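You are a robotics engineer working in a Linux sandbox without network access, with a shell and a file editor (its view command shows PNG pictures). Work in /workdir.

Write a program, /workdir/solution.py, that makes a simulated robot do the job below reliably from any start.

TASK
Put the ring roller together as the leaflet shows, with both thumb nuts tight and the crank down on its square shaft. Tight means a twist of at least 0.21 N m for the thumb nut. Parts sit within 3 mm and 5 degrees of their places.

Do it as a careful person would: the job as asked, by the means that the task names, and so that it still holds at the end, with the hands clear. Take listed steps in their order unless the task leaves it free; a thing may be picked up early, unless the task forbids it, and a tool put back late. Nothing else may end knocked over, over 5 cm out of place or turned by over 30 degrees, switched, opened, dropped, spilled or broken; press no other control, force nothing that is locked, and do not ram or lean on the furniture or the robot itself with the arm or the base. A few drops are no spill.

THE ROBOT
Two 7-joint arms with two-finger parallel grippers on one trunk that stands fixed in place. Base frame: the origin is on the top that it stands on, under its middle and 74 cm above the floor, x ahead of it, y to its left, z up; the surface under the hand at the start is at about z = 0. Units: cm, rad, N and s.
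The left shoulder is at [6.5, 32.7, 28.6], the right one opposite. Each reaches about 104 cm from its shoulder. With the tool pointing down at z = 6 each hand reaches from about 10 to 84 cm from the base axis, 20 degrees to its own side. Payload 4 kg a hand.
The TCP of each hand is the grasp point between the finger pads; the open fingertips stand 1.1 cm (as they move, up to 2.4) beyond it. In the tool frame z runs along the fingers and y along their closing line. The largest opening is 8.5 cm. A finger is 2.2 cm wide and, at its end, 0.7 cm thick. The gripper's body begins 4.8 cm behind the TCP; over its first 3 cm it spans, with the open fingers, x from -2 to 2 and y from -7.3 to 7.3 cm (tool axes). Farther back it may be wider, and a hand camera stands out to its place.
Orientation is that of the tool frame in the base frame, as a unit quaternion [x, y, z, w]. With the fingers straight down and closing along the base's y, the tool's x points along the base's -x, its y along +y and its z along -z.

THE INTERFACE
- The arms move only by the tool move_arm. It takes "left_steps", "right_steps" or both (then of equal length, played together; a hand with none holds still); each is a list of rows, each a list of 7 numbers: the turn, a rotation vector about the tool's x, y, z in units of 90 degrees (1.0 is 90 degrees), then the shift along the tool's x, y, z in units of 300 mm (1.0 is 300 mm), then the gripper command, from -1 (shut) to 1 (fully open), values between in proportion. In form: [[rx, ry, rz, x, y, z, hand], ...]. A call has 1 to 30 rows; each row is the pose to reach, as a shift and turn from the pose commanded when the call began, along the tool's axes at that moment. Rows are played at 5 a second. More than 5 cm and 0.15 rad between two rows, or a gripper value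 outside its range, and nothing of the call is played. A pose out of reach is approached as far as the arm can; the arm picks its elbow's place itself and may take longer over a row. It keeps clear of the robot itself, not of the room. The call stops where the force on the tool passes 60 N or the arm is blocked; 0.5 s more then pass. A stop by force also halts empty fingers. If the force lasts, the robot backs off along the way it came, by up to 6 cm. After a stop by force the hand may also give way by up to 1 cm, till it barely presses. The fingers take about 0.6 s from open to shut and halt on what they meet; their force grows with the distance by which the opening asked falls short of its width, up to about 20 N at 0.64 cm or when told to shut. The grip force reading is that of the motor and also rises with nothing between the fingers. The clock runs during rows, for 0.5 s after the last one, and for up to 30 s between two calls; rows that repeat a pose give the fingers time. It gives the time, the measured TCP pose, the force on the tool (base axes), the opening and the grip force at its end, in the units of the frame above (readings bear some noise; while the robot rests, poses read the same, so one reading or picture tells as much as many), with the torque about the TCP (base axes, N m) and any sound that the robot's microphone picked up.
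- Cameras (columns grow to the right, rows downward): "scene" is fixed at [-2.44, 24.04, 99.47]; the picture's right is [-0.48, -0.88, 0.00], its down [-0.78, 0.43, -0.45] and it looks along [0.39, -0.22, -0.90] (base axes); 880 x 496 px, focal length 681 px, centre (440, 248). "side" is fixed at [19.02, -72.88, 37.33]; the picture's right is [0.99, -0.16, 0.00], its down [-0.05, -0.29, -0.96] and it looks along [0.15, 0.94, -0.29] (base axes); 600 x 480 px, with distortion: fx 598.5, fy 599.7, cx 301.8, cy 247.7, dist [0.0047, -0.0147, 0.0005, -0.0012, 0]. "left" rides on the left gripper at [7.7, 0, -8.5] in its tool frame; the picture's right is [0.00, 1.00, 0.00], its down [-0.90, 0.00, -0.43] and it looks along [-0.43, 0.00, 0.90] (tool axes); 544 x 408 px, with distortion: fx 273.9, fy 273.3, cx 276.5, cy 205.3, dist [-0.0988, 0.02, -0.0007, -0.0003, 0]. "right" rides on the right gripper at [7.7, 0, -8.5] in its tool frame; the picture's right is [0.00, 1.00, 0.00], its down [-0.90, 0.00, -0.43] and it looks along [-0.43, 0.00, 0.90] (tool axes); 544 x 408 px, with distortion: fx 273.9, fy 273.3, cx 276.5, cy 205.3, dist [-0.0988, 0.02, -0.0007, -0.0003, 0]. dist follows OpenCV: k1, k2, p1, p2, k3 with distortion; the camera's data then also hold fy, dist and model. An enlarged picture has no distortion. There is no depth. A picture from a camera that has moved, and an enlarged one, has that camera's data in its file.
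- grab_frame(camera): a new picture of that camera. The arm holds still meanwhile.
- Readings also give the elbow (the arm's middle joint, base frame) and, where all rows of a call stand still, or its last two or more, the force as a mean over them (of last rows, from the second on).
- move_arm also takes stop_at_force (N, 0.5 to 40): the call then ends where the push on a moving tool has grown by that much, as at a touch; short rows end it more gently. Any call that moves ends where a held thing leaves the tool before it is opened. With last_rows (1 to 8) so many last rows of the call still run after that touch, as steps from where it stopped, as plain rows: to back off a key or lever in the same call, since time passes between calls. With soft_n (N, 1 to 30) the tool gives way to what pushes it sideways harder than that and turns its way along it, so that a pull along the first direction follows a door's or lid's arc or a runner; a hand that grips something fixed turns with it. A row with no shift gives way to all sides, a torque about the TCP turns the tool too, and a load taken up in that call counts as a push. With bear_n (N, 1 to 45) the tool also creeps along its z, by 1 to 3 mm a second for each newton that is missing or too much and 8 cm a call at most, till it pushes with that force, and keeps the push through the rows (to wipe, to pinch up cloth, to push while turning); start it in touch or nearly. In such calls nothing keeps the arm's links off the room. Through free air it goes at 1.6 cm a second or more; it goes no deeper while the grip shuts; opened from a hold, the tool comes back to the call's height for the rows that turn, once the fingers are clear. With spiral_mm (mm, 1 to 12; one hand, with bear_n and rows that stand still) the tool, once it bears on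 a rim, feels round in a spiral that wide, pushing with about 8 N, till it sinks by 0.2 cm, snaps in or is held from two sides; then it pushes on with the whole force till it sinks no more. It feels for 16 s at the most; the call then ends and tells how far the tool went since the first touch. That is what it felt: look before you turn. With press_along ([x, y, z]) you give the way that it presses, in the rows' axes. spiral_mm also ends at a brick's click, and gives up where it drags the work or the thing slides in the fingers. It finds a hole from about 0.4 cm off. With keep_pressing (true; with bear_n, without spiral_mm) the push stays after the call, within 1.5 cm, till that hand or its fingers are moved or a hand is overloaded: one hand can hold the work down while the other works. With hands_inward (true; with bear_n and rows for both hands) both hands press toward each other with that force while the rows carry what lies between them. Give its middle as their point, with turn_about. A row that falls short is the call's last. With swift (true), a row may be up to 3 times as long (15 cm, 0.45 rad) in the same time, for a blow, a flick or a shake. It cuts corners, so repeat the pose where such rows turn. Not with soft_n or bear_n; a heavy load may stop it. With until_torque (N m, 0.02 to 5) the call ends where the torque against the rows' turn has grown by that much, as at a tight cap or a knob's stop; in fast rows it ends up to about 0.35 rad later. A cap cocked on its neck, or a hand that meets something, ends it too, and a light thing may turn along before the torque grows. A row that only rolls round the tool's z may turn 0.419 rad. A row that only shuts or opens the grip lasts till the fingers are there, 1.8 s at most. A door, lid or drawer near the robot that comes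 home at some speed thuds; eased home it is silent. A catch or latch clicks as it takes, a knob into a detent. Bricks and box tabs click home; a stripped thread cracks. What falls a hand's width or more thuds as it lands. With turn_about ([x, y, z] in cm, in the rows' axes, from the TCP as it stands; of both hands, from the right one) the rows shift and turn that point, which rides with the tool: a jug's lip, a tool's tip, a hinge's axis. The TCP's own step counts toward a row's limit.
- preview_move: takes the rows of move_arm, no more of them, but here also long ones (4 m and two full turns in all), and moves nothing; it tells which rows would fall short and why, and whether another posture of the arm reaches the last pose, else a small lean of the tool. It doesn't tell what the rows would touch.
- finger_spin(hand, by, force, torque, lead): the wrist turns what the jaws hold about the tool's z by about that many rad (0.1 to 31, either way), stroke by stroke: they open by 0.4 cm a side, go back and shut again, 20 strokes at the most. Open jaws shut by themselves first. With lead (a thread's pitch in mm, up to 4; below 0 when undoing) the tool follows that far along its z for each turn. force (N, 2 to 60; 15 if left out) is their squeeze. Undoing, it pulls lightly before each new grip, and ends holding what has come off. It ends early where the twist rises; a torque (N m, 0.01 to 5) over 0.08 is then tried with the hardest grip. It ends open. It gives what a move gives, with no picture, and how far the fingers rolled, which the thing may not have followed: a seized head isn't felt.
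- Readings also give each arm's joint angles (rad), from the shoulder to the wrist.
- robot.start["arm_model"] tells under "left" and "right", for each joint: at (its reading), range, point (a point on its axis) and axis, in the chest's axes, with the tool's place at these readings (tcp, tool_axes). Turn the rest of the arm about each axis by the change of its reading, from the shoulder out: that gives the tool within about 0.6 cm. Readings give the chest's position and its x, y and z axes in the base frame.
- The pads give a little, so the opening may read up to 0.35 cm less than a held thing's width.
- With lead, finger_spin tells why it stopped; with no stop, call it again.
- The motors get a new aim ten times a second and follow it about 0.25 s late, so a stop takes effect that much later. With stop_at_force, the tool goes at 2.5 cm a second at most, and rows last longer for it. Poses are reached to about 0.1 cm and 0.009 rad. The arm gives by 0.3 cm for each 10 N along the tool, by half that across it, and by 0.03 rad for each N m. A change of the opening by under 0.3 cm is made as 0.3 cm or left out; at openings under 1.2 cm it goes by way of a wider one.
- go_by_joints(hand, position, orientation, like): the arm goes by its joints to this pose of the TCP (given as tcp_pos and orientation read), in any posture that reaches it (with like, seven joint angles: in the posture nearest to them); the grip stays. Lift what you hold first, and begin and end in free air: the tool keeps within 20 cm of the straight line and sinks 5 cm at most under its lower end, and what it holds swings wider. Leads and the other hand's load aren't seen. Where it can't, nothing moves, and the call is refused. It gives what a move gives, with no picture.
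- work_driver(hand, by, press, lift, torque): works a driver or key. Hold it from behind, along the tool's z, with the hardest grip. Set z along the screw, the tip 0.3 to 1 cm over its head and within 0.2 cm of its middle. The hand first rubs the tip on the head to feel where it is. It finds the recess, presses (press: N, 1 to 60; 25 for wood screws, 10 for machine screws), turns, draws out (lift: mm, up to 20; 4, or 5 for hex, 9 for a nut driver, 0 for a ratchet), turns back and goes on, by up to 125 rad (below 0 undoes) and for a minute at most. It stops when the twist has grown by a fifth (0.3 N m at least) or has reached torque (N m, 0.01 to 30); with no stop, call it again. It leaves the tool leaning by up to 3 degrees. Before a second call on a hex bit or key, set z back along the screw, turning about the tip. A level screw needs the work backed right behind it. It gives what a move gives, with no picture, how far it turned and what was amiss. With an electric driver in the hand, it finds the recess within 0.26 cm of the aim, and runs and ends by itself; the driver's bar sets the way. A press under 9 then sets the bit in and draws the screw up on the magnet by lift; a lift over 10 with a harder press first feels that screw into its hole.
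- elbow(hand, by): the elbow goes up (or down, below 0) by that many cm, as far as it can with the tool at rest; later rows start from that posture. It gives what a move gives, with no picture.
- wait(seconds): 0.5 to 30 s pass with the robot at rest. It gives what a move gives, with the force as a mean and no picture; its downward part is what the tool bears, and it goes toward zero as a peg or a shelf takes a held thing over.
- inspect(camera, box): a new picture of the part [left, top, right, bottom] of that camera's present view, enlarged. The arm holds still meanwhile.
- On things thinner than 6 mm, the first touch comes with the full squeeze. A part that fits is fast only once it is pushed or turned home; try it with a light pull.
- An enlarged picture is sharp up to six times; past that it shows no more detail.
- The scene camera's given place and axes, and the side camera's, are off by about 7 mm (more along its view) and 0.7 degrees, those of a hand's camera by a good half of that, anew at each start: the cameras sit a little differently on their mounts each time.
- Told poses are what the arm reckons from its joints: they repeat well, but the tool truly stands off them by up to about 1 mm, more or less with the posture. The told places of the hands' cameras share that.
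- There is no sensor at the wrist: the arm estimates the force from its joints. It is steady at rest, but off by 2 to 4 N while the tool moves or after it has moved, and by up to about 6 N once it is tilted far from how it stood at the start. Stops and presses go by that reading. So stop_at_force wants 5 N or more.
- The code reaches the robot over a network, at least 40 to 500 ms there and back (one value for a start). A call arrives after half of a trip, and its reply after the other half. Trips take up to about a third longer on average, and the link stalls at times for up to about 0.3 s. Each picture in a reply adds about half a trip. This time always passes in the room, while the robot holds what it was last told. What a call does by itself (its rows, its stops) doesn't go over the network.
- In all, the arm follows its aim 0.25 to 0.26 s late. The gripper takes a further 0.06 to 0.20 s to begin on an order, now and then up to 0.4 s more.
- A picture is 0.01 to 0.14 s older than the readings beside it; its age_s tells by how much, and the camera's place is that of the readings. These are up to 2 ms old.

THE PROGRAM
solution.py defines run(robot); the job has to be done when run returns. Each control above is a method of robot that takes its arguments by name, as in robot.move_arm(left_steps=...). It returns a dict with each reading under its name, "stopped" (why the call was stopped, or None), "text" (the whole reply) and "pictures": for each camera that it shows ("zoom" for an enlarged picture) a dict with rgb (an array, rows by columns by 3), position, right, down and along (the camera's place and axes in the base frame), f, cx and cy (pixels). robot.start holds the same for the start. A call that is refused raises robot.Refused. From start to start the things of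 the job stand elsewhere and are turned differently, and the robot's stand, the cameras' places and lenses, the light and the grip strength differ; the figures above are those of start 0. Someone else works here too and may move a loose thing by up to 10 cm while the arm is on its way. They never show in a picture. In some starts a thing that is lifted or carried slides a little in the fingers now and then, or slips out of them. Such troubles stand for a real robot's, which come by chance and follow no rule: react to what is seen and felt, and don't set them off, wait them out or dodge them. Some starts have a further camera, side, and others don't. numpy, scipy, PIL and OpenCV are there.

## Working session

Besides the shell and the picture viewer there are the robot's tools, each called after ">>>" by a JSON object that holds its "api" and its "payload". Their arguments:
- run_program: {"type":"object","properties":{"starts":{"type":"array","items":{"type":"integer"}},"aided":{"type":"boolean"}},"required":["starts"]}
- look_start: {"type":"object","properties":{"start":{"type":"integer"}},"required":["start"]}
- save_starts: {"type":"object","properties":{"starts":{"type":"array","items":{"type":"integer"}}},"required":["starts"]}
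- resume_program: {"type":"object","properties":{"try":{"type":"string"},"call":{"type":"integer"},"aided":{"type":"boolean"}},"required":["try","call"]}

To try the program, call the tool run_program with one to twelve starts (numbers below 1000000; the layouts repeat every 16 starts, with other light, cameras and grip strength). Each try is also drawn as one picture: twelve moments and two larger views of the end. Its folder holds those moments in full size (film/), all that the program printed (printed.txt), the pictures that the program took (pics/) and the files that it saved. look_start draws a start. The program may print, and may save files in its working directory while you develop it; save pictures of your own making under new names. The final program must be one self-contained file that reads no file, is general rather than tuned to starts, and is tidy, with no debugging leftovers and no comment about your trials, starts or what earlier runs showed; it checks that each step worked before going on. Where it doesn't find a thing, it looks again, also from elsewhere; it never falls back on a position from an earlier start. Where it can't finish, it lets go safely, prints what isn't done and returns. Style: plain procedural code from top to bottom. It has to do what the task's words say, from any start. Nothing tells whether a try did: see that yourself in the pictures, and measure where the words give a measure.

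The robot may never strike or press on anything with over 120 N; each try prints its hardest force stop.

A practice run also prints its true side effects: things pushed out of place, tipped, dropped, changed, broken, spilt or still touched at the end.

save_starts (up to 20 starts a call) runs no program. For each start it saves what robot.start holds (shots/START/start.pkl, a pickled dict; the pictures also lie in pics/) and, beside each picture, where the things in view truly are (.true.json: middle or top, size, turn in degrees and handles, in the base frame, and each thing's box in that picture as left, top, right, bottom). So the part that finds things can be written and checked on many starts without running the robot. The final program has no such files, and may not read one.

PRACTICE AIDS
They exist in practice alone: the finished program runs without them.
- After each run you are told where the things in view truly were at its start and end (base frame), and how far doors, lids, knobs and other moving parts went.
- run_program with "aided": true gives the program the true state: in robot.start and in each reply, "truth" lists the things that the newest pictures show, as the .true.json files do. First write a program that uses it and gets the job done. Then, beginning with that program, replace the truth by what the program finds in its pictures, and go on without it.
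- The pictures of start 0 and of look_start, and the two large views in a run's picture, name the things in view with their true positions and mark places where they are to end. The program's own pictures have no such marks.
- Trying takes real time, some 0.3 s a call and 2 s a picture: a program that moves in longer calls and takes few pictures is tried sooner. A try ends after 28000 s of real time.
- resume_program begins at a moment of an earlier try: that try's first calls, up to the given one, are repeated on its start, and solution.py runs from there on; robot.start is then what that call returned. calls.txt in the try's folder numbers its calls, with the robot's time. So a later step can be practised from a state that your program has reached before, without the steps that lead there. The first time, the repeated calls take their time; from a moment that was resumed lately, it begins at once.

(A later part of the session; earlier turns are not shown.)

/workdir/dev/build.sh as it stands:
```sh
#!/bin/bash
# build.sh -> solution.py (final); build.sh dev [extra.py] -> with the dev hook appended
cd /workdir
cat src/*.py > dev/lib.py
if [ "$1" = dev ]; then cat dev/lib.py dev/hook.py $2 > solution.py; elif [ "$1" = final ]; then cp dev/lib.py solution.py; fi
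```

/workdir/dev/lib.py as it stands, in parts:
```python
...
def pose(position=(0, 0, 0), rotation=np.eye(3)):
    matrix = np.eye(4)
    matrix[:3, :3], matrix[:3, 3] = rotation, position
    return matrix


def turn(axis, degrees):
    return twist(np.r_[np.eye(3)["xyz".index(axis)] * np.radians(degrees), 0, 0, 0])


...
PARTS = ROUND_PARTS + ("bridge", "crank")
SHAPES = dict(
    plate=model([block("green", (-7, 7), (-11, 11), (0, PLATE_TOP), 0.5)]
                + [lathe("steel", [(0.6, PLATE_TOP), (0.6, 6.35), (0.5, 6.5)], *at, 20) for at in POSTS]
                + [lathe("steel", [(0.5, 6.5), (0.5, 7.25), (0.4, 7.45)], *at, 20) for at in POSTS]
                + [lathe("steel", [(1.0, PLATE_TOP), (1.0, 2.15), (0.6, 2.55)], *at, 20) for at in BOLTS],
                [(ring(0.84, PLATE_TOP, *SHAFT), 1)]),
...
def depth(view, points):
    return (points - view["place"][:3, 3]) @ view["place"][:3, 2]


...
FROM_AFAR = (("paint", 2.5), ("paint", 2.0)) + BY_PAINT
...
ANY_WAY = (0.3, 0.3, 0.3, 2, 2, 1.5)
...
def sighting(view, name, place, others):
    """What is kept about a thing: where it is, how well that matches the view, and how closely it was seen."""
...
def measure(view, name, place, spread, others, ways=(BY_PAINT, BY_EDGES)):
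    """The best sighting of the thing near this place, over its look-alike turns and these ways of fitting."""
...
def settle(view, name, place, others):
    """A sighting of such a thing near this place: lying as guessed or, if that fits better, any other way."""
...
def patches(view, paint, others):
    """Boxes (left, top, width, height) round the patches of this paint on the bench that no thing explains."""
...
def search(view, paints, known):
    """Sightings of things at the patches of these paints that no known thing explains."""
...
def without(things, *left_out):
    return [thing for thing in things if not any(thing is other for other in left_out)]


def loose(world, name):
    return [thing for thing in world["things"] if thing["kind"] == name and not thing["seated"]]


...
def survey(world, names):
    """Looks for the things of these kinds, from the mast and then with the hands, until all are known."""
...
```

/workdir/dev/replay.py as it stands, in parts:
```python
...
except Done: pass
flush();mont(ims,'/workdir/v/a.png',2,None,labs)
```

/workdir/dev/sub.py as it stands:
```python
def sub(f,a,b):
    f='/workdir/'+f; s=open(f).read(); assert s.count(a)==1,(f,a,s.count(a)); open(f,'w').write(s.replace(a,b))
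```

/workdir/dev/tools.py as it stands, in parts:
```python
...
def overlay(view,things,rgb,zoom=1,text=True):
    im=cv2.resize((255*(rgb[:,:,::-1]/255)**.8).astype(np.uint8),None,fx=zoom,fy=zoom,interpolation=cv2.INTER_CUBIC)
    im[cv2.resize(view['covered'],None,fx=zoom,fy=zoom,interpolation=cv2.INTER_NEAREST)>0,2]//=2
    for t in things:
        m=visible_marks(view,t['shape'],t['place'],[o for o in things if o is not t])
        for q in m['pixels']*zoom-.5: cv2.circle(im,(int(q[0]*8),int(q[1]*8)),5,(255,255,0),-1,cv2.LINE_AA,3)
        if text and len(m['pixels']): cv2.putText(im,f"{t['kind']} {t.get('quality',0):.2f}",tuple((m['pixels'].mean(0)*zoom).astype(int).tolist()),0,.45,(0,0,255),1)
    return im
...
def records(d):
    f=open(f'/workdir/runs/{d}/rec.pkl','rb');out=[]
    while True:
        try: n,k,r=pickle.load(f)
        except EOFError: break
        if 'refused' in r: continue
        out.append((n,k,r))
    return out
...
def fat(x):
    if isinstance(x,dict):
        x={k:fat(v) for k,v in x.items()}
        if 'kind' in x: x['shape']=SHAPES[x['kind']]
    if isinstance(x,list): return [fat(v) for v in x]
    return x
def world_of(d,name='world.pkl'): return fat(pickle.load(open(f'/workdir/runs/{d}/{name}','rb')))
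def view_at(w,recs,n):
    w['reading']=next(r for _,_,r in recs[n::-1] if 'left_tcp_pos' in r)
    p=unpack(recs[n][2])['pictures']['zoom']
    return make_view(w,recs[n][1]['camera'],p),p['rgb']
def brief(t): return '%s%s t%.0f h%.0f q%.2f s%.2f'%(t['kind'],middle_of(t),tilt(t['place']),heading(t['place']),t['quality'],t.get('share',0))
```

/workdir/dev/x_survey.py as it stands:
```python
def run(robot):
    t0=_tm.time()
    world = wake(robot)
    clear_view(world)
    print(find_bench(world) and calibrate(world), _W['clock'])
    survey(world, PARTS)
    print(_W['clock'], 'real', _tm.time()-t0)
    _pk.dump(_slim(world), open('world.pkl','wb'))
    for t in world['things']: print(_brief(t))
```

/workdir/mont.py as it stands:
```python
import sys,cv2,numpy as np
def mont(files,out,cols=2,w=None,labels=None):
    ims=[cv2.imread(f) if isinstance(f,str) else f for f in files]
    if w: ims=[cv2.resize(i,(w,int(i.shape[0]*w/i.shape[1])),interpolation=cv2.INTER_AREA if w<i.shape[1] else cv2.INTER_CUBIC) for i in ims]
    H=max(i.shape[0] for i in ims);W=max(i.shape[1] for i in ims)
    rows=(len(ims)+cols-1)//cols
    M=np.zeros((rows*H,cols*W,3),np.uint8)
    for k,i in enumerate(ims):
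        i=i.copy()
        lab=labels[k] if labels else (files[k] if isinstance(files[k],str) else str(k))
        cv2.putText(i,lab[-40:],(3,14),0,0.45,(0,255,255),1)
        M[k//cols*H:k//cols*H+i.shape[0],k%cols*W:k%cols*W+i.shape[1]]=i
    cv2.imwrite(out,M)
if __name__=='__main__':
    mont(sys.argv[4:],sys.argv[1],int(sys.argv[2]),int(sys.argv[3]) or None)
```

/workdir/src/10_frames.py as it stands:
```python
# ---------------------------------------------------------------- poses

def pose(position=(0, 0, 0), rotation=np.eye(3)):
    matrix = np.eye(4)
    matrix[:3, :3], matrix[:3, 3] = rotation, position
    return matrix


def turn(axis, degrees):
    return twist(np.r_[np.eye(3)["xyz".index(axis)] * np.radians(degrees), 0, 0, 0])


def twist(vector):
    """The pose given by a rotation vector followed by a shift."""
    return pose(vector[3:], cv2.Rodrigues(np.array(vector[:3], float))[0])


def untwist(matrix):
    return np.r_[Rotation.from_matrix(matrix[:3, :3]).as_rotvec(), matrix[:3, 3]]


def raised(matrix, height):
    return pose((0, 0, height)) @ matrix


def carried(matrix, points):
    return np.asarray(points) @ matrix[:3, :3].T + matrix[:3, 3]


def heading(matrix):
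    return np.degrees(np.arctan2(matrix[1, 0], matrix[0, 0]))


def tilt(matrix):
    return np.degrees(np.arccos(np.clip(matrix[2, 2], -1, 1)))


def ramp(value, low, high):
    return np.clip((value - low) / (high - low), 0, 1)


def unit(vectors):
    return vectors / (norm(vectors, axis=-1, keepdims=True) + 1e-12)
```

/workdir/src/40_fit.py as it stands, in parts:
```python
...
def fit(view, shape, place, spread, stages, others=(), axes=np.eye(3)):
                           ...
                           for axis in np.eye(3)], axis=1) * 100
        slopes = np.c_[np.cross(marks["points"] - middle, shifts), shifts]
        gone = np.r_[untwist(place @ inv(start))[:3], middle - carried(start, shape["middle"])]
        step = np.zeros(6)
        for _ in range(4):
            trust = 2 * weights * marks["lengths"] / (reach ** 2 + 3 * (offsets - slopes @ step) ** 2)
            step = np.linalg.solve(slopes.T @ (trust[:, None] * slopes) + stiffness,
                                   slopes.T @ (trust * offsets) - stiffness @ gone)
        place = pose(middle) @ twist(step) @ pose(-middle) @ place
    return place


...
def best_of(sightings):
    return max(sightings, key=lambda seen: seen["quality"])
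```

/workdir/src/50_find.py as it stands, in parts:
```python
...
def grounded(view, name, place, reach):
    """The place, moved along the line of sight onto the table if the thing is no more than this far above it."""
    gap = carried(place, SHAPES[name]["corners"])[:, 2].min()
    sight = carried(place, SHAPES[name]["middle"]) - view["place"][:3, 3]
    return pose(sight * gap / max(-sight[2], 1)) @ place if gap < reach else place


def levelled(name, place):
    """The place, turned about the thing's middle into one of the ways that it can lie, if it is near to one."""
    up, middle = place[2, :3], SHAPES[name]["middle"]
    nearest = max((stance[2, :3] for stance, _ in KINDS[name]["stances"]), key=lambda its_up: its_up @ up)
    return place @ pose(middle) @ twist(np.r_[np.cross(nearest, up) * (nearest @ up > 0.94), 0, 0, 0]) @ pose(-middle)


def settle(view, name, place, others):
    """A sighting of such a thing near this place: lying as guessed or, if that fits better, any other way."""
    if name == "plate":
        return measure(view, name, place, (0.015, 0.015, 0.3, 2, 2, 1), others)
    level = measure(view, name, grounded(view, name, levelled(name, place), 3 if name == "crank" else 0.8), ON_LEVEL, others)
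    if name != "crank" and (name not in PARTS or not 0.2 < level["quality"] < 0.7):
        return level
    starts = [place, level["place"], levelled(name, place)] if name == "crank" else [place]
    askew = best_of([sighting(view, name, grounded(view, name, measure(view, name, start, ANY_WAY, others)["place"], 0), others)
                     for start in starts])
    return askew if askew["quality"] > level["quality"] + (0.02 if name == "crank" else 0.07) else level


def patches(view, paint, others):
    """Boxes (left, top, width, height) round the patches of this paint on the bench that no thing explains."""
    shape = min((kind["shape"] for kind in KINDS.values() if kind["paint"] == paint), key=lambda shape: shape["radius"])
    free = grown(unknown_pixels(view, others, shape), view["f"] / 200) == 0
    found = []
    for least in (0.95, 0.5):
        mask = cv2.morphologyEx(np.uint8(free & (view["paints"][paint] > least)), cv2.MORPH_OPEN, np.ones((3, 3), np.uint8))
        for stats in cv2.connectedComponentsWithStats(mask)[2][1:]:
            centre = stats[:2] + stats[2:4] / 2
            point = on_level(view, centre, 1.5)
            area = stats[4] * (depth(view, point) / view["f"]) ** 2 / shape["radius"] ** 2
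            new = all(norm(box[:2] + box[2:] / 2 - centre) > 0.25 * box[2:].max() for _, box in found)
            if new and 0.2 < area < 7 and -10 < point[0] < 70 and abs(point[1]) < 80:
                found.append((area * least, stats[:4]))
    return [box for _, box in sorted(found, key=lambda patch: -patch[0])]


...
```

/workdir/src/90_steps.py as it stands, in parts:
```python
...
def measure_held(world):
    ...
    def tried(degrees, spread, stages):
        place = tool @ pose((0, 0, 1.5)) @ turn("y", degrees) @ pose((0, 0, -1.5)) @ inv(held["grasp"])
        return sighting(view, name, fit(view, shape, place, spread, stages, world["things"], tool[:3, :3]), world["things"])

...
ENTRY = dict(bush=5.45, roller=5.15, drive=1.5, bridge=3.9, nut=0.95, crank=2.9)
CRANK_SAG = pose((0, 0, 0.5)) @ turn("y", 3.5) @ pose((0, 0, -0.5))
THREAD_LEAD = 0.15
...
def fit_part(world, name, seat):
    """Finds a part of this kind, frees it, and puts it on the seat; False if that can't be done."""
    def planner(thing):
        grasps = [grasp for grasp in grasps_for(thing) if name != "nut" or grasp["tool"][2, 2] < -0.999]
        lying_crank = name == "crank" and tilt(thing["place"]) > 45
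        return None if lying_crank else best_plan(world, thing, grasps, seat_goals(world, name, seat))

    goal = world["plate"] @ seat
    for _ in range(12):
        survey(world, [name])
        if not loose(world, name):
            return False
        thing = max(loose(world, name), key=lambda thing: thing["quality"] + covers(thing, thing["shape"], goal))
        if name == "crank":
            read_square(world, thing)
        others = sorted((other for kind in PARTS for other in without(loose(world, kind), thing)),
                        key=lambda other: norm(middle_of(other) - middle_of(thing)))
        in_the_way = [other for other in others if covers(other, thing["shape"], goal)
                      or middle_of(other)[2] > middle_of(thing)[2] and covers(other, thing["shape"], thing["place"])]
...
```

```bash
cd /workdir; dev/lg 015_start79 'STEP 7' 'STEP 8' 210 | sed -n 1,80p; cat dev/t_crank.py
```

```text
[ 431.4] === STEP 7 nut after call 209
[ 431.4]   <survey> ['nut[46.26 12.5   0.75] t0 h-0 q0.81 s1.00', 'nut[28.19 20.65  7.25] t0 h-46 q0.86 s1.00']
[ 431.4]   <best_plan> nut left c1.1 open5.0 w3.0 g[-0.   -0.    2.55] tilt 0/0 goal[28.24 11.65  6.5 ] t0 h0
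[ 431.4]   <best_plan> nut left c1.1 open5.0 w3.0 g[-0.   -0.    2.55] tilt 0/0 goal[28.24 11.65  6.5 ] t0 h0
[ 434.8] #210 mv left 7  p [46.28, 12.55, 9.45] w 5.02 F [0.6, -0.2, -0.2] Mz -0.13 q [ 0.2  0.7 -0.5  1.8  0.4  0.8  1.3]  
[ 434.8]   <best_plan> nut left c1.0 open5.0 w3.0 g[-0.   -0.    2.55] tilt 0/0 goal[28.24 11.65  6.5 ] t0 h-15
[ 438.5] #212 mv left 2 {'saf': 12} p [46.17, 12.45, 2.63] w 5.02 F [-0.1, -0.7, 1.2] Mz 0.06 q [ 0.2  0.8 -0.4  1.8  0.5  0.6  1.2]  
[ 440.2] #213 mv left 1  p [46.17, 12.46, 2.64] w 3.04 F [-0.4, -0.3, 0.9] Mz 0.06 q [ 0.2  0.8 -0.4  1.8  0.5  0.6  1.2]  
[ 440.2]   <close_on> True
[ 440.2]   <pick> True
[ 440.2]   <offset> (array([18.04, -6.49,  0.05]), array([18.03,  0.73]), 'h -0.9')
[ 442.1] #214 mv left 6  p [28.28, 11.79, 11.98] w 3.04 F [0.1, -0.4, -0.2] Mz -0.12 q [ 0.3  0.4 -0.6  2.2  0.4  0.7  1.2]  
[ 442.1]   <measure_held> True change in tool frame [-0.07  0.04  0.   -0.    0.06  0.03] [0.86 0.87 0.87]
[ 442.1]   <plate_shift> [ 0.   -0.   -0.01  0.07  0.06 -0.  ]
[ 443.9] #217 mv left 1 {'saf': 10} p [28.32, 11.56, 10.41] w 3.04 F [-1.7, -0.2, 0.9] Mz 0.03 q [ 0.3  0.4 -0.6  2.2  0.4  0.6  1.1]  
[ 444.6] #218 mv left 1 {'saf': 10} p [28.36, 11.7, 10.01] w 3.04 F [-1.8, -0.3, 4.6] Mz -0.03 q [ 0.3  0.4 -0.6  2.2  0.4  0.6  1.2]  
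[ 445.4] #219 mv left 1  p [28.36, 11.7, 10.01] w 3.04 F [-2.0, -0.2, 4.4] Mz -0.03 q [ 0.3  0.4 -0.6  2.2  0.4  0.6  1.2]  
[ 445.4]   <measure_held> True change in tool frame [ 0.03 -0.17  0.    0.13 -0.    0.04] [0.87 0.87 0.87]
[ 445.4]   <offset> (array([0.1 , 0.9 , 0.08]), array([-0.06, -0.08]), 'h -0.2')
[ 445.4]   <lower_onto_seat> True
[ 446.7] #221 mv left 1  p [28.34, 11.7, 9.91] w 3.96 F [-0.9, -0.2, 1.6] Mz -0.03 q [ 0.3  0.4 -0.6  2.2  0.4  0.6  1.2]  
[ 447.5] #222 mv left 1  p [28.35, 11.7, 9.93] w 3.96 F [-0.9, -0.4, 1.7] Mz -0.03 q [ 0.3  0.4 -0.6  2.2  0.4  0.6  1.2]  
[ 450.6] #223 mv left 9  p [28.32, 11.72, 9.91] w 3.96 F [-0.8, -1.4, -0.5] Mz -0.04 q [ 1.7  0.7  1.3  2.3 -0.9  0.9 -0.9]  
[ 451.6] #224 mv left 1  p [28.32, 11.74, 9.9] w 2.97 F [-0.3, -1.7, -0.4] Mz -0.06 q [ 1.7  0.7  1.3  2.3 -0.9  0.9 -0.9]  
[ 454.7] #225 mv left 10  p [27.96, 11.46, 9.7] w 2.9 F [-9.3, -6.0, 0.5] Mz 0.06 q [-0.1  0.9 -1.4  2.2  1.1  1.1  0.7]  
[ 456.1] #226 mv left 1  p [27.96, 11.45, 9.71] w 3.89 F [-0.9, -0.6, 0.4] Mz 0.01 q [-0.1  0.9 -1.4  2.2  1.1  1.1  0.7]  
[ 459.4] #227 mv left 10  p [28.25, 11.67, 9.81] w 3.89 F [-2.0, 0.3, 1.0] Mz -0.16 q [ 1.7  0.7  1.3  2.3 -0.9  0.9 -0.9]  
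[ 460.4] #228 mv left 1  p [28.29, 11.67, 9.81] w 3.0 F [-0.9, -0.7, 1.1] Mz -0.1 q [ 1.7  0.7  1.3  2.3 -0.9  0.9 -0.9]  
[ 463.5] #229 mv left 10  p [27.96, 11.43, 9.6] w 2.9 F [-9.1, -6.6, 0.2] Mz -0.06 q [-0.1  0.9 -1.4  2.2  1.1  1.1  0.7]  
[ 464.9] #230 mv left 1  p [27.96, 11.43, 9.61] w 3.96 F [-1.2, -0.6, 0.4] Mz -0.07 q [-0.1  0.9 -1.4  2.2  1.1  1.1  0.7]  
[ 468.2] #231 mv left 10  p [28.32, 11.71, 9.72] w 3.96 F [-0.6, -0.7, 0.3] Mz 0.03 q [ 1.7  0.7  1.3  2.3 -0.9  0.9 -0.9]  
[ 469.2] #232 mv left 1  p [28.32, 11.72, 9.71] w 3.0 F [-0.3, -0.7, 0.4] Mz 0.04 q [ 1.7  0.7  1.3  2.3 -0.9  0.9 -0.9]  
[ 472.3] #233 mv left 10  p [27.91, 11.41, 9.52] w 2.9 F [-8.4, -4.4, 1.4] Mz -0.01 q [-0.1  0.9 -1.4  2.2  1.1  1.1  0.7]  
[ 473.7] #234 mv left 1  p [27.91, 11.4, 9.53] w 3.96 F [-0.2, -0.1, 1.6] Mz 0.0 q [-0.1  0.9 -1.4  2.2  1.1  1.1  0.7]  
[ 477.0] #235 mv left 10  p [28.26, 11.7, 9.61] w 3.96 F [0.0, -1.3, 0.8] Mz -0.02 q [ 1.7  0.7  1.3  2.3 -0.9  0.9 -0.9]  
[ 478.0] #236 mv left 1  p [28.31, 11.71, 9.64] w 3.0 F [0.3, -2.3, 1.2] Mz -0.06 q [ 1.7  0.7  1.3  2.3 -0.9  0.9 -0.9]  
[ 481.1] #237 mv left 10  p [27.91, 11.41, 9.43] w 2.9 F [-9.3, -5.6, 0.1] Mz 0.01 q [-0.1  0.9 -1.4  2.2  1.1  1.1  0.7]  
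[ 482.5] #238 mv left 1  p [27.92, 11.4, 9.44] w 3.96 F [-1.3, 0.1, 0.1] Mz -0.02 q [-0.1  0.9 -1.4  2.2  1.1  1.1  0.7]  
[ 485.6] #239 mv left 10  p [28.28, 11.63, 9.51] w 3.96 F [-0.7, -0.4, 0.9] Mz -0.1 q [ 1.7  0.7  1.4  2.3 -0.9  0.9 -0.8]  
[ 486.8] #240 mv left 1  p [28.3, 11.68, 9.52] w 3.0 F [-1.0, -0.9, 1.5] Mz -0.1 q [ 1.7  0.7  1.3  2.3 -0.9  0.9 -0.8]  
[ 489.9] #241 mv left 10  p [27.96, 11.43, 9.36] w 2.9 F [-9.2, -6.0, 1.0] Mz -0.14 q [-0.1  0.9 -1.4  2.2  1.1  1.1  0.7]  
[ 491.5] #242 mv left 1  p [27.96, 11.42, 9.36] w 3.96 F [-0.3, -1.0, 1.1] Mz -0.14 q [-0.1  0.9 -1.4  2.2  1.1  1.1  0.7]  
[ 494.8] #243 mv left 10  p [28.33, 11.67, 9.44] w 3.96 F [-0.5, -0.8, 2.0] Mz -0.03 q [ 1.7  0.7  1.3  2.3 -0.9  0.9 -0.8]  
[ 496.0] #244 mv left 1  p [28.3, 11.68, 9.47] w 3.0 F [-1.1, -2.2, 2.7] Mz -0.01 q [ 1.7  0.7  1.3  2.3 -0.9  0.9 -0.8]  
[ 499.1] #245 mv left 10  p [27.93, 11.43, 9.24] w 2.9 F [-9.1, -6.6, 1.6] Mz -0.11 q [-0.1  0.9 -1.4  2.2  1.1  1.1  0.7]  
[ 500.7] #246 mv left 1  p [27.94, 11.43, 9.24] w 3.96 F [-0.6, -0.8, 1.8] Mz -0.11 q [-0.1  0.9 -1.4  2.2  1.1  1.1  0.7]  
[ 504.0] #247 mv left 10  p [28.25, 11.64, 9.33] w 3.96 F [-1.0, -0.7, 0.5] Mz -0.01 q [ 1.7  0.7  1.4  2.3 -1.   0.9 -0.8]  
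[ 505.0] #248 mv left 1  p [28.3, 11.67, 9.35] w 3.0 F [0.0, -0.7, 0.5] Mz -0.01 q [ 1.7  0.7  1.4  2.3 -1.   0.9 -0.8]  
[ 508.1] #249 mv left 10  p [27.96, 11.45, 9.16] w 2.9 F [-8.8, -6.2, 0.7] Mz -0.04 q [-0.1  0.9 -1.4  2.2  1.1  1.   0.7]  
[ 509.5] #250 mv left 1  p [27.97, 11.44, 9.16] w 3.96 F [-0.4, -0.6, 0.7] Mz -0.04 q [-0.1  0.9 -1.4  2.2  1.1  1.   0.7]  
[ 512.8] #251 mv left 10  p [28.3, 11.69, 9.25] w 3.96 F [0.1, 0.1, -0.6] Mz 0.05 q [ 1.7  0.7  1.4  2.3 -1.   0.9 -0.8]  
[ 513.8] #252 mv left 1  p [28.33, 11.74, 9.27] w 3.0 F [0.5, -0.2, 0.0] Mz 0.12 q [ 1.7  0.7  1.4  2.3 -1.   0.9 -0.8]  
[ 516.9] #253 mv left 10  p [27.96, 11.44, 9.08] w 2.9 F [-8.2, -5.5, 0.7] Mz -0.04 q [-0.1  0.9 -1.4  2.2  1.1  1.   0.7]  
[ 518.3] #254 mv left 1  p [27.97, 11.43, 9.08] w 3.96 F [-0.1, 0.0, 0.9] Mz -0.06 q [-0.1  0.9 -1.4  2.2  1.1  1.   0.7]  
[ 521.5] #255 mv left 10  p [28.33, 11.67, 9.19] w 3.96 F [-1.1, -0.3, 0.7] Mz -0.08 q [ 1.7  0.7  1.3  2.3 -1.   0.9 -0.8]  
[ 522.5] #256 mv left 1  p [28.31, 11.69, 9.19] w 3.0 F [-0.7, -0.6, 1.1] Mz -0.1 q [ 1.7  0.7  1.3  2.3 -1.   0.9 -0.8]  
[ 525.7] #257 mv left 10  p [27.95, 11.45, 8.98] w 2.9 F [-8.8, -5.5, 0.4] Mz -0.01 q [-0.   0.7 -1.1  2.2  0.9  0.8  0.9]  
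[ 527.1] #258 mv left 1  p [27.95, 11.43, 8.98] w 3.96 F [-0.8, -1.0, 0.4] Mz -0.02 q [-0.   0.7 -1.1  2.2  0.9  0.8  0.9]  
[ 529.2] #259 mv left 6  p [28.32, 11.68, 9.06] w 3.96 F [-1.0, -0.6, 0.8] Mz -0.06 q [ 1.2  0.4  0.6  2.3 -0.4  0.6 -0.1]  
[ 529.2]   <run_down> True
[ 613.0] #260 finger_spin left 0 {'hand': 'left', 'by': 13, 'lead': 1.5, 'torque': 0.33} p [28.22, 11.58, 8.91] w 4.55 F [-0.5, -0.5, 0.4] Mz -0.07 q [ 0.1  0.6 -1.   2.2  0.8  0.7  2.2]  fingers rolled: 10.297
[ 637.0] #261 finger_spin left 0 {'hand': 'left', 'by': 13, 'lead': 1.5, 'torque': 0.33} p [28.17, 11.49, 8.88] w 4.49 F [-0.5, -0.3, -0.1] Mz 0.02 q [ 0.4  0.4 -0.4  2.2  0.4  0.5  0.6] the twist at the wrist 
[ 637.0]   <tighten> True
[ 638.0] #262 mv left 1  p [28.17, 11.49, 8.88] w 5.48 F [-0.7, -0.3, 0.0] Mz 0.02 q [ 0.4  0.4 -0.4  2.2  0.4  0.5  0.6]  
[ 640.0] #263 mv left 3  p [28.16, 11.45, 15.82] w 5.48 F [-0.3, -1.2, 1.1] Mz -0.04 q [ 0.3  0.3 -0.6  2.1  0.2  0.8  0.8]  
[ 640.0]   <plate_shift> [ 0.    0.   -0.01 -0.01  0.1   0.  ]
[ 640.0]   <offset> (array([0.12, 0.12, 0.31]), array([ 0.02, -0.12]), 'h -0.7')
[ 640.0]   <confirm> (True, 'nut[28.24 11.65  7.25] t0 h-15 q0.87 s1.00')
[ 640.0] === STEP 8 crank after call 265
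"""hover looks at the loose crank: settle from perturbed starts, against the truth"""
from tools import *
import re,multiprocessing as mp
def one(d):
    R=records(d);w=world_of(d);out=[];L=open(f'/workdir/runs/{d}/log.txt').read().split('\n');n=None;seen=set()
    for l in L:
        m=re.search(r'#(\d+) inspect',l)
        if m: n=int(m[1])
        if '<settle> notice crank' in l and R[n][1]['camera']!='scene' and n not in seen:
            seen.add(n)
            v,rgb=view_at(w,R,n);tr=[t for t in R[n][2].get('truth',[]) if t['name']=='crank']
            if not tr: continue
            t=tr[0];c=np.array(t['centre'])
            if norm(v['place'][:3,3]-c)>26 or c[2]>8: continue
            others=[x for x in w['things'] if x['kind'] in('plate','leaflet','crank_rest','roller_rest')]
            rot=turn('z',t['yaw'])@(turn('y',t['tilt']) if t['tilt']<45 else turn('x',90))
            cands=[pose(c)@r@pose(-SHAPES['crank']['middle']) for r in ([rot] if t['tilt']<45 else [rot,rot@turn('x',180)])]
            true=best_of([sighting(v,'crank',fit(v,SHAPES['crank'],p,ANY_WAY,FINE,others),others) for p in cands]);P=true['place']
            sight=unit(c-np.array([-2.4,24,99.5]));res=[]
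            for k,dt in product((-2,-1,0,1),(-13,0,13)):
                mid=SHAPES['crank']['middle'];p=pose(sight*k)@P@pose(mid)@turn('y' if t['tilt']<45 else 'z',dt)@pose(-mid)
                s=settle(v,'crank',p,others);g=(4.5,0,2.8)
                res.append('%.1f/%.0f/%.2f'%(norm(carried(s['place'],g)-carried(P,g)),57*norm(untwist(inv(P)@s['place'])[:3]),s['quality']))
            out.append('%s #%d truth %s t%d fit %s\n   '%(d,n,c,t['tilt'],brief(true))+' '.join(res))
    return out
if __name__=='__main__':
    for r in mp.Pool(2).map(one,sys.argv[1:],1): print('\n'.join(r))
```

```bash
cd /workdir; cat dev/tools.py | head -60; dev/lg 015_start79 'STEP 5' 'STEP 6' 200 | head -50
```

```text
import sys,pickle,json,glob,time,types
sys.path[:0]=['/workdir','/workdir/dev']
from lib import *
import lib
from mont import mont
np.set_printoptions(suppress=True,linewidth=200,precision=2)
NAME={'bridge plate':'bridge','bronze bush':'bush','crank':'crank','crank rest':'crank_rest','grooved roller':'roller','knurled drive roller':'drive','leaflet':'leaflet','roller rest':'roller_rest','thumb nut':'nut'}
def truth_of(s):
    seen={}
    for k in range(s%16,64,16):
        for f in glob.glob(f'/workdir/shots/{k}/pics/*.true.json'):
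            for t in json.load(open(f))['things']:
                if t['name'] in NAME: seen[(t['name'],tuple(np.round(np.array(t['centre'])/2)))]=t
    return list(seen.values())
def compare(things,truth):
    out=[];used=set()
    for t in truth:
        k=NAME.get(t['name'])
        if not k: continue
        c=[(norm(carried(x['place'],x['shape']['middle'])-t['centre']),i) for i,x in enumerate(things) if x['kind']==k]
        if c and min(c)[0]<4:
            d,i=min(c);used.add(i);x=things[i];tl=tilt(x['place'])
            if k=='roller': tl=min(tl,180-tl)
            out.append(f"{k}:{d:.1f}/q{x['quality']:.2f}"+(f"/TILT{tl:.0f}vs{t['tilt']}" if abs(tl-t['tilt'])>8 else ''))
        else: out.append(f"{k}:MISS")
    for i,x in enumerate(things):
        if i not in used and x['kind']!='plate': out.append(f"EXTRA {x['kind']}{x['place'][:2,3].round()}q{x['quality']:.2f}")
    return ' '.join(out)
def overlay(view,things,rgb,zoom=1,text=True):
    im=cv2.resize((255*(rgb[:,:,::-1]/255)**.8).astype(np.uint8),None,fx=zoom,fy=zoom,interpolation=cv2.INTER_CUBIC)
    im[cv2.resize(view['covered'],None,fx=zoom,fy=zoom,interpolation=cv2.INTER_NEAREST)>0,2]//=2
    for t in things:
        m=visible_marks(view,t['shape'],t['place'],[o for o in things if o is not t])
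        for q in m['pixels']*zoom-.5: cv2.circle(im,(int(q[0]*8),int(q[1]*8)),5,(255,255,0),-1,cv2.LINE_AA,3)
        if text and len(m['pixels']): cv2.putText(im,f"{t['kind']} {t.get('quality',0):.2f}",tuple((m['pixels'].mean(0)*zoom).astype(int).tolist()),0,.45,(0,0,255),1)
    return im
def bare_world(start):
    return dict(robot=types.SimpleNamespace(start=start),reading=start,shoulder=dict(left=np.array([6,33,28.57]),right=np.array([6,-33,28.57])),
       mount_error={c:np.eye(4) for c in start['pictures']},table_colour={})
def records(d):
    f=open(f'/workdir/runs/{d}/rec.pkl','rb');out=[]
    while True:
        try: n,k,r=pickle.load(f)
        except EOFError: break
        if 'refused' in r: continue
        out.append((n,k,r))
    return out
def unpack(r):
    r=dict(r)
    if 'pictures' in r: r['pictures']={c:dict(p,rgb=cv2.imdecode(p['rgb'],1)) for c,p in r['pictures'].items()}
    return r
def fat(x):
    if isinstance(x,dict):
        x={k:fat(v) for k,v in x.items()}
        if 'kind' in x: x['shape']=SHAPES[x['kind']]
    if isinstance(x,list): return [fat(v) for v in x]
    return x
def world_of(d,name='world.pkl'): return fat(pickle.load(open(f'/workdir/runs/{d}/{name}','rb')))
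def view_at(w,recs,n):
    w['reading']=next(r for _,_,r in recs[n::-1] if 'left_tcp_pos' in r)
[ 187.5] === STEP 5 bridge after call 113
[ 187.5]   <survey> ['bridge[17.08 -4.03  0.49] t0 h-156 q0.65 s0.89']
[ 187.5]   <best_plan> crank right c2.6 open3.8 w1.8 g[3.69 0.   3.97] tilt 10/1 goal[ 8.3  14.    0.34] t14 h0
[ 187.5]   <best_plan> crank right c2.6 open3.8 w1.8 g[3.69 0.   3.97] tilt 10/1 goal[ 8.3  14.    0.34] t14 h0
[ 191.8] #114 mv right 10  p [19.68, -0.36, 11.36] w 3.76 F [-0.2, -1.2, -0.8] Mz -0.11 q [ 0.5  0.9 -1.4  2.1  1.1  1.3  0.5]  
[ 191.8]   <pick> False
[ 191.8]   <set_aside> True
[ 191.8]   <survey> ['bridge[17.11 -3.96  0.48] t0 h-156 q0.71 s1.00']
[ 191.8]   <best_plan> bridge left c2.7 open5.2 w3.2 g[ 3.   -0.    2.48] tilt 0/0 goal[28.21 16.15  5.5 ] t0 h0
[ 191.8]   <best_plan> bridge left c2.7 open5.2 w3.2 g[ 3.   -0.    2.48] tilt 0/0 goal[28.21 16.15  5.5 ] t0 h0
[ 205.0] #117 mv right 22  p [30.3, -55.23, 25.31] w 3.76 F [0.9, -0.8, -0.9] Mz -0.14 q [-1.8  0.6 -1.6  1.9  0.7  1.3  0.1]  
[ 207.6] #118 mv right 10  p [20.14, -64.02, 32.55] w 3.76 F [-1.0, 0.0, -0.6] Mz -0.21 q [-2.2  0.4 -1.5  1.7  0.4  1.4 -0.5]  
[ 212.1] #119 go_by_joints right 0 {'hand': 'right', 'position': [20.0132, -64.0076, 32.5], 'like': [-1.14660191889113, 0.08037619542619412, 0.0, 1.7170415664929806, 1.5254318169604757e-18, 1.34417489
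[ 217.1] #120 mv left 22  p [23.76, 6.67, 15.57] w 5.21 F [-1.6, -1.5, -0.2] Mz -0.02 q [ 0.7  0.3 -0.3  2.1  0.1  0.8  0.5]  
[ 220.0] #121 mv left 8  p [17.58, -3.84, 9.54] w 5.21 F [-1.2, -2.0, 1.1] Mz -0.03 q [ 0.9  0.6 -0.5  2.   0.4  0.7  1. ]  
[ 220.0]   <search> ['crank[22.5  -0.71  3.43] t19 h-12 q0.70 s0.87']
[ 220.0]   <best_plan> None
[ 220.0]   <pick> False
[ 220.0]   <survey> ['bridge[17.19 -3.79  0.49] t0 h-156 q0.67 s0.91']
[ 220.0]   <best_plan> crank right c3.0 open3.8 w1.8 g[3.69 0.   3.97] tilt 4/1 goal[ 8.3  14.    0.34] t14 h0
[ 220.0]   <best_plan> crank right c3.0 open3.8 w1.8 g[3.69 0.   3.97] tilt 4/1 goal[ 8.3  14.    0.34] t14 h0
[ 230.0] #123 mv left 22  p [31.21, 52.49, 25.3] w 5.21 F [-0.6, -1.3, 1.1] Mz 0.09 q [-0.3  0.1  0.4  2.  -0.   1.1  0.8]  
[ 232.4] #124 mv left 9  p [19.95, 63.96, 32.53] w 5.21 F [-1.0, -1.2, 0.8] Mz -0.1 q [-0.5  0.1  0.7  1.7 -0.1  1.3  0.1]  
[ 237.4] #125 mv right 22  p [29.88, -11.6, 17.22] w 3.76 F [1.3, -1.6, -0.5] Mz -0.09 q [-0.   0.3 -0.9  2.1  0.3  0.8  0.8]  
[ 239.9] #126 mv right 9  p [21.95, -0.49, 10.84] w 3.76 F [0.2, -1.2, 0.2] Mz -0.05 q [ 0.4  0.7 -1.   2.   0.7  0.8  1.2]  
[ 239.9]   <best_plan> crank right c2.0 open3.8 w1.8 g[3.69 0.   3.97] tilt 5/1 goal[ 8.3  14.    0.34] t14 h0
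[ 247.4] #128 mv right 2 {'saf': 12} p [21.23, -0.68, 4.01] w 3.76 F [1.0, -0.2, 0.4] Mz 0.12 q [ 0.5  0.8 -0.8  2.1  0.8  0.7  1.1]  
[ 248.6] #129 mv right 1  p [21.34, -0.72, 4.1] w 1.82 F [0.6, -1.0, -0.3] Mz 0.02 q [ 0.5  0.8 -0.8  2.1  0.8  0.7  1.1]  
[ 248.6]   <close_on> True
[ 248.6]   <pick> True
[ 248.6]   <best_plan> crank right c1.7 open8.5 w1.8 g[3.69 0.   3.97] tilt 6/1 goal[ 8.3  14.    0.34] t14 h0
[ 250.9] #130 mv right 6  p [12.85, 14.12, 6.26] w 1.82 F [-0.7, -0.7, -2.1] Mz -0.05 q [ 0.9  0.9 -0.8  1.7  0.8  0.9  1. ]  
[ 250.9]   <measure_held> True change in tool frame [-0.04  0.71 -0.14 -0.06  0.02  0.14] [0.8  0.83 0.83]
[ 252.1] #132 mv right 1 {'saf': 8} p [12.82, 13.93, 5.44] w 1.82 F [-0.1, -1.4, -3.0] Mz -0.18 q [ 0.9  0.9 -0.8  1.7  0.8  0.9  1. ]  
[ 253.5] #133 mv right 1 {'saf': 8} p [12.82, 13.95, 3.55] w 1.82 F [-0.3, -0.6, 0.2] Mz 0.04 q [ 1.   0.9 -0.8  1.7  0.9  0.9  1. ]  
[ 254.5] #134 mv right 1  p [12.83, 13.96, 3.43] w 2.84 F [0.3, -1.9, 0.7] Mz 0.05 q [ 1.   0.9 -0.8  1.7  0.9  0.9  1. ]  
[ 255.7] #135 mv right 3  p [12.61, 13.94, 10.54] w 2.84 F [-1.3, -1.8, 0.1] Mz -0.11 q [ 0.9  0.8 -0.9  1.7  0.8  1.   1.1]  
[ 255.7]   <set_down> None
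[ 255.7]   <set_aside> True
[ 255.7]   <survey> ['bridge[17.19 -3.79  0.49] t0 h-156 q0.67 s0.91']
[ 255.7]   <best_plan> bridge left c2.8 open5.2 w3.2 g[ 3.   -0.    2.48] tilt 0/0 goal[28.21 16.15  5.5 ] t0 h0
[ 255.7]   <best_plan> bridge left c2.8 open5.2 w3.2 g[ 3.   -0.    2.48] tilt 0/0 goal[28.21 16.15  5.5 ] t0 h0
[ 263.8] #137 mv right 22  p [37.89, -37.21, 24.33] w 2.84 F [-1.1, -1.1, 0.4] Mz -0.04 q [-0.3  0.1 -0.2  2.   0.   1.1  0.6]  
[ 267.0] #138 mv right 13  p [20.05, -64.03, 32.53] w 2.84 F [0.4, 0.3, -0.5] Mz -0.01 q [-0.8  0.1  0.4  1.7 -0.   1.3  0. ]  
[ 272.1] #139 mv left 22  p [24.18, 6.69, 15.66] w 5.21 F [0.2, -0.6, 0.6] Mz 0.02 q [ 0.7  0.3 -0.3  2.1  0.1  0.8  0.5]  
[ 275.2] #140 mv left 8  p [17.49, -3.56, 9.56] w 5.21 F [-1.1, -1.5, -0.9] Mz 0.07 q [ 0.9  0.6 -0.5  2.   0.4  0.7  1.1]  
[ 275.2]   <best_plan> bridge left c1.6 open5.2 w3.2 g[ 3.   -0.    2.48] tilt 0/0 goal[28.21 16.15  5.5 ] t0 h0
[ 280.3] #142 mv left 2 {'saf': 12} p [17.47, -3.71, 2.49] w 5.21 F [-0.7, -0.7, -0.2] Mz -0.11 q [ 1.   0.7 -0.4  2.1  0.5  0.5  0.9]  
[ 281.5] #143 mv left 1  p [17.48, -3.71, 2.5] w 3.2 F [-0.6, -1.2, 1.4] Mz -0.15 q [ 1.   0.7 -0.4  2.1  0.6  0.5  0.9]  
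[ 281.5]   <close_on> True
```

```bash
cd /workdir; dev/build.sh lib; cd dev; time python t_crank.py 015_start79 015_start65 015_start75 015_start71 2>&1 | cut -c1-220
```

```text
015_start79 #115 truth [22.4 -1.   3.5] t20 fit crank[22.4  -0.94  3.43] t20 h-12 q0.87 s1.00
   0.1/0/0.80 0.1/0/0.80 0.1/0/0.81 0.1/0/0.80 0.1/0/0.81 0.1/0/0.81 0.1/0/0.81 0.1/0/0.80 0.1/0/0.81 0.1/0/0.81 0.1/0/0.80 0.1/0/0.81
015_start79 #127 truth [22.4 -1.   3.5] t20 fit crank[22.4  -0.88  3.45] t20 h-12 q0.86 s1.00
   0.1/0/0.83 0.1/0/0.83 0.1/0/0.83 0.1/0/0.83 0.1/0/0.83 0.1/0/0.83 0.1/0/0.83 0.1/0/0.83 0.1/0/0.83 0.1/0/0.83 0.1/0/0.83 0.1/0/0.83
015_start79 #136 truth [14.  13.9  2.9] t14 fit crank[14.05 13.99  2.83] t14 h-0 q0.83 s1.00
   0.2/1/0.78 0.1/0/0.81 0.1/0/0.82 0.1/0/0.75 0.1/0/0.81 0.1/0/0.82 0.1/0/0.75 0.1/0/0.81 0.1/0/0.82 0.1/0/0.75 0.1/0/0.81 0.1/0/0.82
015_start79 #271 truth [14.  13.9  2.9] t14 fit crank[14.1  14.05  2.89] t14 h0 q0.83 s1.00
   0.1/0/0.81 0.0/0/0.82 0.0/0/0.83 0.1/0/0.81 0.0/0/0.82 0.0/0/0.83 0.1/0/0.81 0.0/0/0.82 0.0/0/0.83 0.1/0/0.81 0.0/0/0.82 0.0/0/0.83
015_start79 #292 truth [14.1 13.8  2.9] t14 fit crank[14.13 13.85  2.87] t14 h-6 q0.82 s1.00
   0.1/0/0.81 0.1/0/0.81 0.1/0/0.81 0.1/0/0.81 0.1/0/0.81 0.1/0/0.81 0.1/0/0.80 0.1/0/0.81 0.1/0/0.81 0.1/0/0.80 0.1/0/0.81 0.1/0/0.81
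015_start65 #286 truth [ 38.2 -18.7   3. ] t24 fit crank[ 37.99 -18.57   2.83] t23 h152 q0.26 s1.00
   0.5/21/0.85 0.5/21/0.85 0.7/20/0.49 0.5/21/0.85 0.5/21/0.85 0.5/21/0.63 0.5/21/0.85 0.5/21/0.85 0.5/21/0.85 0.5/21/0.85 0.5/21/0.85 0.5/21/0.85
015_start75 #236 truth [44.5  3.2  3.6] t21 fit crank[44.42  3.06  3.51] t21 h59 q0.88 s1.00
   0.1/0/0.82 0.1/0/0.82 1.4/13/0.49 0.1/0/0.82 0.1/0/0.82 1.3/13/0.46 0.1/0/0.82 0.1/0/0.82 1.4/13/0.46 0.1/0/0.82 0.1/0/0.82 1.5/13/0.54
015_start71 #244 truth [ 25.9 -30.6   2.9] t14 fit crank[ 25.99 -30.65   2.94] t14 h-165 q0.81 s1.00
   0.0/0/0.81 0.0/0/0.81 0.0/0/0.81 0.0/0/0.81 0.0/0/0.81 0.0/0/0.81 0.0/0/0.81 0.0/0/0.81 0.0/0/0.81 0.0/0/0.81 0.0/0/0.81 0.0/0/0.81
real	0m11.842s
user	0m19.870s
sys	0m0.271s
```

```bash
cd /workdir/dev; sed -n 60,90p tools.py; cat > t_c2.py <<'E'
from tools import *
d='015_start79';R=records(d);k,w=world_of(d,'w_113.pkl') if 0 else (lambda x:(x[0],fat(x[1])))(pickle.load(open(f'/workdir/runs/{d}/w_113.pkl','rb')))
v,rgb=view_at(w,R,115)
c=loose(w,'crank')[0];others=without(w['things'],c)
print(brief(c), c['place'][2,:3]); print([brief(o) for o in others])
s=settle(v,'crank',c['place'],others);print(brief(s),s['place'][2,:3])
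mid=SHAPES['crank']['middle']
for dt in (-15,15):
    p=c['place']@pose(mid)@turn('y',dt)@pose(-mid)
    s2=sighting(v,'crank',measure(v,'crank',p,ANY_WAY,others)['place'],others);print(dt,brief(s2))
s2=sighting(v,'crank',measure(v,'crank',c['place'],ANY_WAY,others,(FROM_AFAR,))['place'],others);print('afar',brief(s2))
print([brief(x) for x in search(v,['red'],others)])
print(patches(v,'red',others))
cv2.imwrite('/workdir/v/a.png',np.hstack([overlay(v,[c],rgb,1),overlay(v,[s],rgb,1)]))
E
python t_c2.py
```

```text
    w['reading']=next(r for _,_,r in recs[n::-1] if 'left_tcp_pos' in r)
    p=unpack(recs[n][2])['pictures']['zoom']
    return make_view(w,recs[n][1]['camera'],p),p['rgb']
def brief(t): return '%s%s t%.0f h%.0f q%.2f s%.2f'%(t['kind'],middle_of(t),tilt(t['place']),heading(t['place']),t['quality'],t.get('share',0))
crank[22.05 -0.78  4.4 ] t5 h-12 q0.64 s1.00 [-0.09  0.    1.  ]
['leaflet[62.08 16.63 12.97] t0 h3 q23.36 s0.00', 'plate[31.21 16.17  3.73] t0 h0 q0.76 s1.00', 'bridge[17.08 -4.03  0.49] t0 h-156 q0.65 s0.89', 'roller_rest[ 27.76 -21.11   1.09] t0 h14 q0.80 s1.00', 'crank_rest[40.62 -7.31  1.79] t0 h-90 q0.60 s1.00', 'nut[46.26 12.5   0.75] t0 h-0 q0.81 s1.00', 'nut[25.77 50.62  0.75] t0 h-2 q0.84 s1.00', 'bush[28.19 20.65  3.75] t0 h44 q0.90 s0.91', 'bush[28.24 11.65  3.75] t0 h-75 q0.87 s0.87', 'roller[28.19 20.65  3.8 ] t0 h-44 q0.83 s0.96', 'roller[28.24 11.65  3.8 ] t0 h-102 q0.82 s0.96', 'drive[34.61 16.19  4.95] t0 h158 q0.88 s1.00']
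crank[22.13 -0.89  4.26] t9 h-12 q0.43 s1.00 [-0.16  0.01  0.99]
-15 crank[21.84 -0.79  4.5 ] t2 h-12 q0.36 s0.99
15 crank[22.4  -0.94  3.43] t20 h-12 q0.87 s1.00
afar crank[22.19 -0.9   4.12] t11 h-12 q0.48 s1.00
[]
[]
```

```bash
cd /workdir; cat dev/sub.py; python - <<'E'
import sys; sys.path.insert(0,'dev')
from sub import sub
sub('src/50_find.py','''    starts = [place, level["place"], levelled(name, place)] if name == "crank" else [place]
    askew = best_of([sighting(view, name, grounded(view, name, measure(view, name, start, ANY_WAY, others)["place"], 0), others)
                     for start in starts])
    return askew if askew["quality"] > level["quality"] + (0.02 if name == "crank" else 0.07) else level
''','''    starts, tried = [place], []
    if name == "crank":
        starts += [level["place"], levelled(name, place)]
        starts += [place @ about(SHAPES[name]["middle"], turn("y", degrees)) for degrees in (-15, 15)]
    for start in starts:
        askew = grounded(view, name, measure(view, name, start, ANY_WAY, others)["place"], 0)
        tried.append(sighting(view, name, askew, others))
        if tried[-1]["quality"] > 0.8:
            break
    return best_of(tried) if best_of(tried)["quality"] > level["quality"] + (0.02 if name == "crank" else 0.07) else level
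''')
sub('src/50_find.py','''    return place @ pose(middle) @ twist(np.r_[np.cross(nearest, up) * (nearest @ up > 0.94), 0, 0, 0]) @ pose(-middle)
''','''    return place @ about(middle, twist(np.r_[np.cross(nearest, up) * (nearest @ up > 0.94), 0, 0, 0]))
''')
sub('src/10_frames.py','''def raised(matrix, height):''','''def about(point, motion):
    """The same motion, but with its turn made about this point."""
    return pose(point) @ motion @ pose(np.negative(point))


def raised(matrix, height):''')
sub('src/40_fit.py','''place = pose(middle) @ twist(step) @ pose(-middle) @ place''','''place = about(middle, twist(step)) @ place''')
sub('src/90_steps.py','''tool @ pose((0, 0, 1.5)) @ turn("y", degrees) @ pose((0, 0, -1.5)) @ inv(held["grasp"])''','''tool @ about((0, 0, 1.5), turn("y", degrees)) @ inv(held["grasp"])''')
sub('src/90_steps.py','''CRANK_SAG = pose((0, 0, 0.5)) @ turn("y", 3.5) @ pose((0, 0, -0.5))''','''CRANK_SAG = about((0, 0, 0.5), turn("y", 3.5))''')
sub('src/50_find.py','''            area = stats[4] * (depth(view, point) / view["f"]) ** 2 / shape["radius"] ** 2
            new = all(norm(box[:2] + box[2:] / 2 - centre) > 0.25 * box[2:].max() for _, box in found)
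            if new and 0.2 < area < 7 and -10 < point[0] < 70 and abs(point[1]) < 80:
''','''            area = stats[4] * (depth(view, point) / view["f"]) ** 2
            likely = min(0.2 * shape["radius"] ** 2, 4) < area < 7 * shape["radius"] ** 2
            new = all(norm(box[:2] + box[2:] / 2 - centre) > 0.25 * box[2:].max() for _, box in found)
            if new and likely and -10 < point[0] < 70 and abs(point[1]) < 80:
''')
sub('src/90_steps.py','''        survey(world, [name])
        if not loose''','''        survey(world, PARTS)
        if not loose''')
E
dev/build.sh lib; cd dev; python t_c2.py | tail -6; cat t_search.py | head -40
```

```text
def sub(f,a,b):
    f='/workdir/'+f; s=open(f).read(); assert s.count(a)==1,(f,a,s.count(a)); open(f,'w').write(s.replace(a,b))
crank[22.34 -0.92  3.51] t20 h-12 q0.80 s1.00 [-0.35 -0.    0.94]
-15 crank[21.84 -0.79  4.5 ] t2 h-12 q0.36 s0.99
15 crank[22.4  -0.94  3.43] t20 h-12 q0.87 s1.00
afar crank[22.19 -0.9   4.12] t11 h-12 q0.48 s1.00
['crank[22.34 -0.92  3.51] t20 h-12 q0.80 s1.00']
[array([255, 144,  33,  81], dtype=int32)]
"""search() from scratch in every recorded zoom picture, against the truth.  t_search.py run.. """
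from tools import *
import lib,multiprocessing as mp
def one(d):
    R=records(d);w=world_of(d);out=[];hit=[];cpu=0;n_=0
    old=d<'010';RESTS=[t for t in truth_of(int(d.split('start')[1])) if 'rest' in t['name']]
    for c in w['mount_error']: w['mount_error'][c]=w['mount_error'][c]@pose((0,.09,-.18)) if old else w['mount_error'][c]
    fixed=[t for t in w['things'] if t['kind'] in('plate','leaflet')];last=None;seenbox=set()
    for i,(n,k,r) in enumerate(R):
        if n!='inspect' or i<23 or k['box'][2]-k['box'][0]>400: continue
        v,rgb=view_at(w,R,i);rd=w['reading']
        if k['camera']!='scene' and (rd[k['camera']+'_grasp_force']>5 or norm(np.array(rd[k['camera']+'_tcp_pos'][:2])-w['plate'][:2,3])<8 and rd[k['camera']+'_tcp_pos'][2]<20): continue
        key=(k['camera'],tuple(np.round(v['place'][:3,3]/2)),tuple(np.round(np.array(k['box'])/8)))
        if key in seenbox: continue
        seenbox.add(key)
        tr=[t for t in r.get('truth',[]) if t['name'] in NAME and t['name']!='leaflet' and 'rest' not in t['name']]+RESTS
        t0=time.process_time();f=search(v,SMALL_PAINTS,fixed);cpu+=time.process_time()-t0;n_+=1
        tol=2.2 if d<'009' and k['camera']=='scene' else 1.0
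        for x in f:
            near=[t for t in tr if NAME[t['name']]==x['kind'] and norm(middle_of(x)-t['centre'])<tol+(x['kind']=='crank')]
            if not near: out.append('%s #%d %s FALSE %s'%(d,i,k['camera'],brief(x)))
            else: hit.append((x['kind'],x['quality']))
        for t in tr:
            name=NAME[t['name']];c=np.array(t['centre'])
            if c[2]>3.5 and name!='drive' or norm(c[:2]-w['plate'][:2,3])<7: continue
            p=project(v,c+np.array(list(product((-1,1),repeat=3)))*np.array([max(t['size'][:2]),max(t['size'][:2]),t['size'][2]])*.4)
            if (pick_pixels(v['covered'],p,1)==0).all() and not any(x['kind']==name and norm(middle_of(x)-c)<tol+1 for x in f): out.append('%s #%d %s MISS %s %s'%(d,i,k['camera'],name,c))
    return out,hit,cpu,n_
if __name__=='__main__':
    res=mp.Pool(2).map(one,sys.argv[1:] or ['009_start8','009_start2','008_start1','008_start12','008_start5','008_start14'],1)
    for r in res: print('\n'.join(r[0]))
    hit=sum((r[1] for r in res),[])
    for k in KINDS:
        q=[b for a,b in hit if a==k]
        if q: print(k,len(q),np.percentile(q,(0,10,50)))
    print('cpu per view %.2f'%(sum(r[2] for r in res)/sum(r[3] for r in res)))
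```

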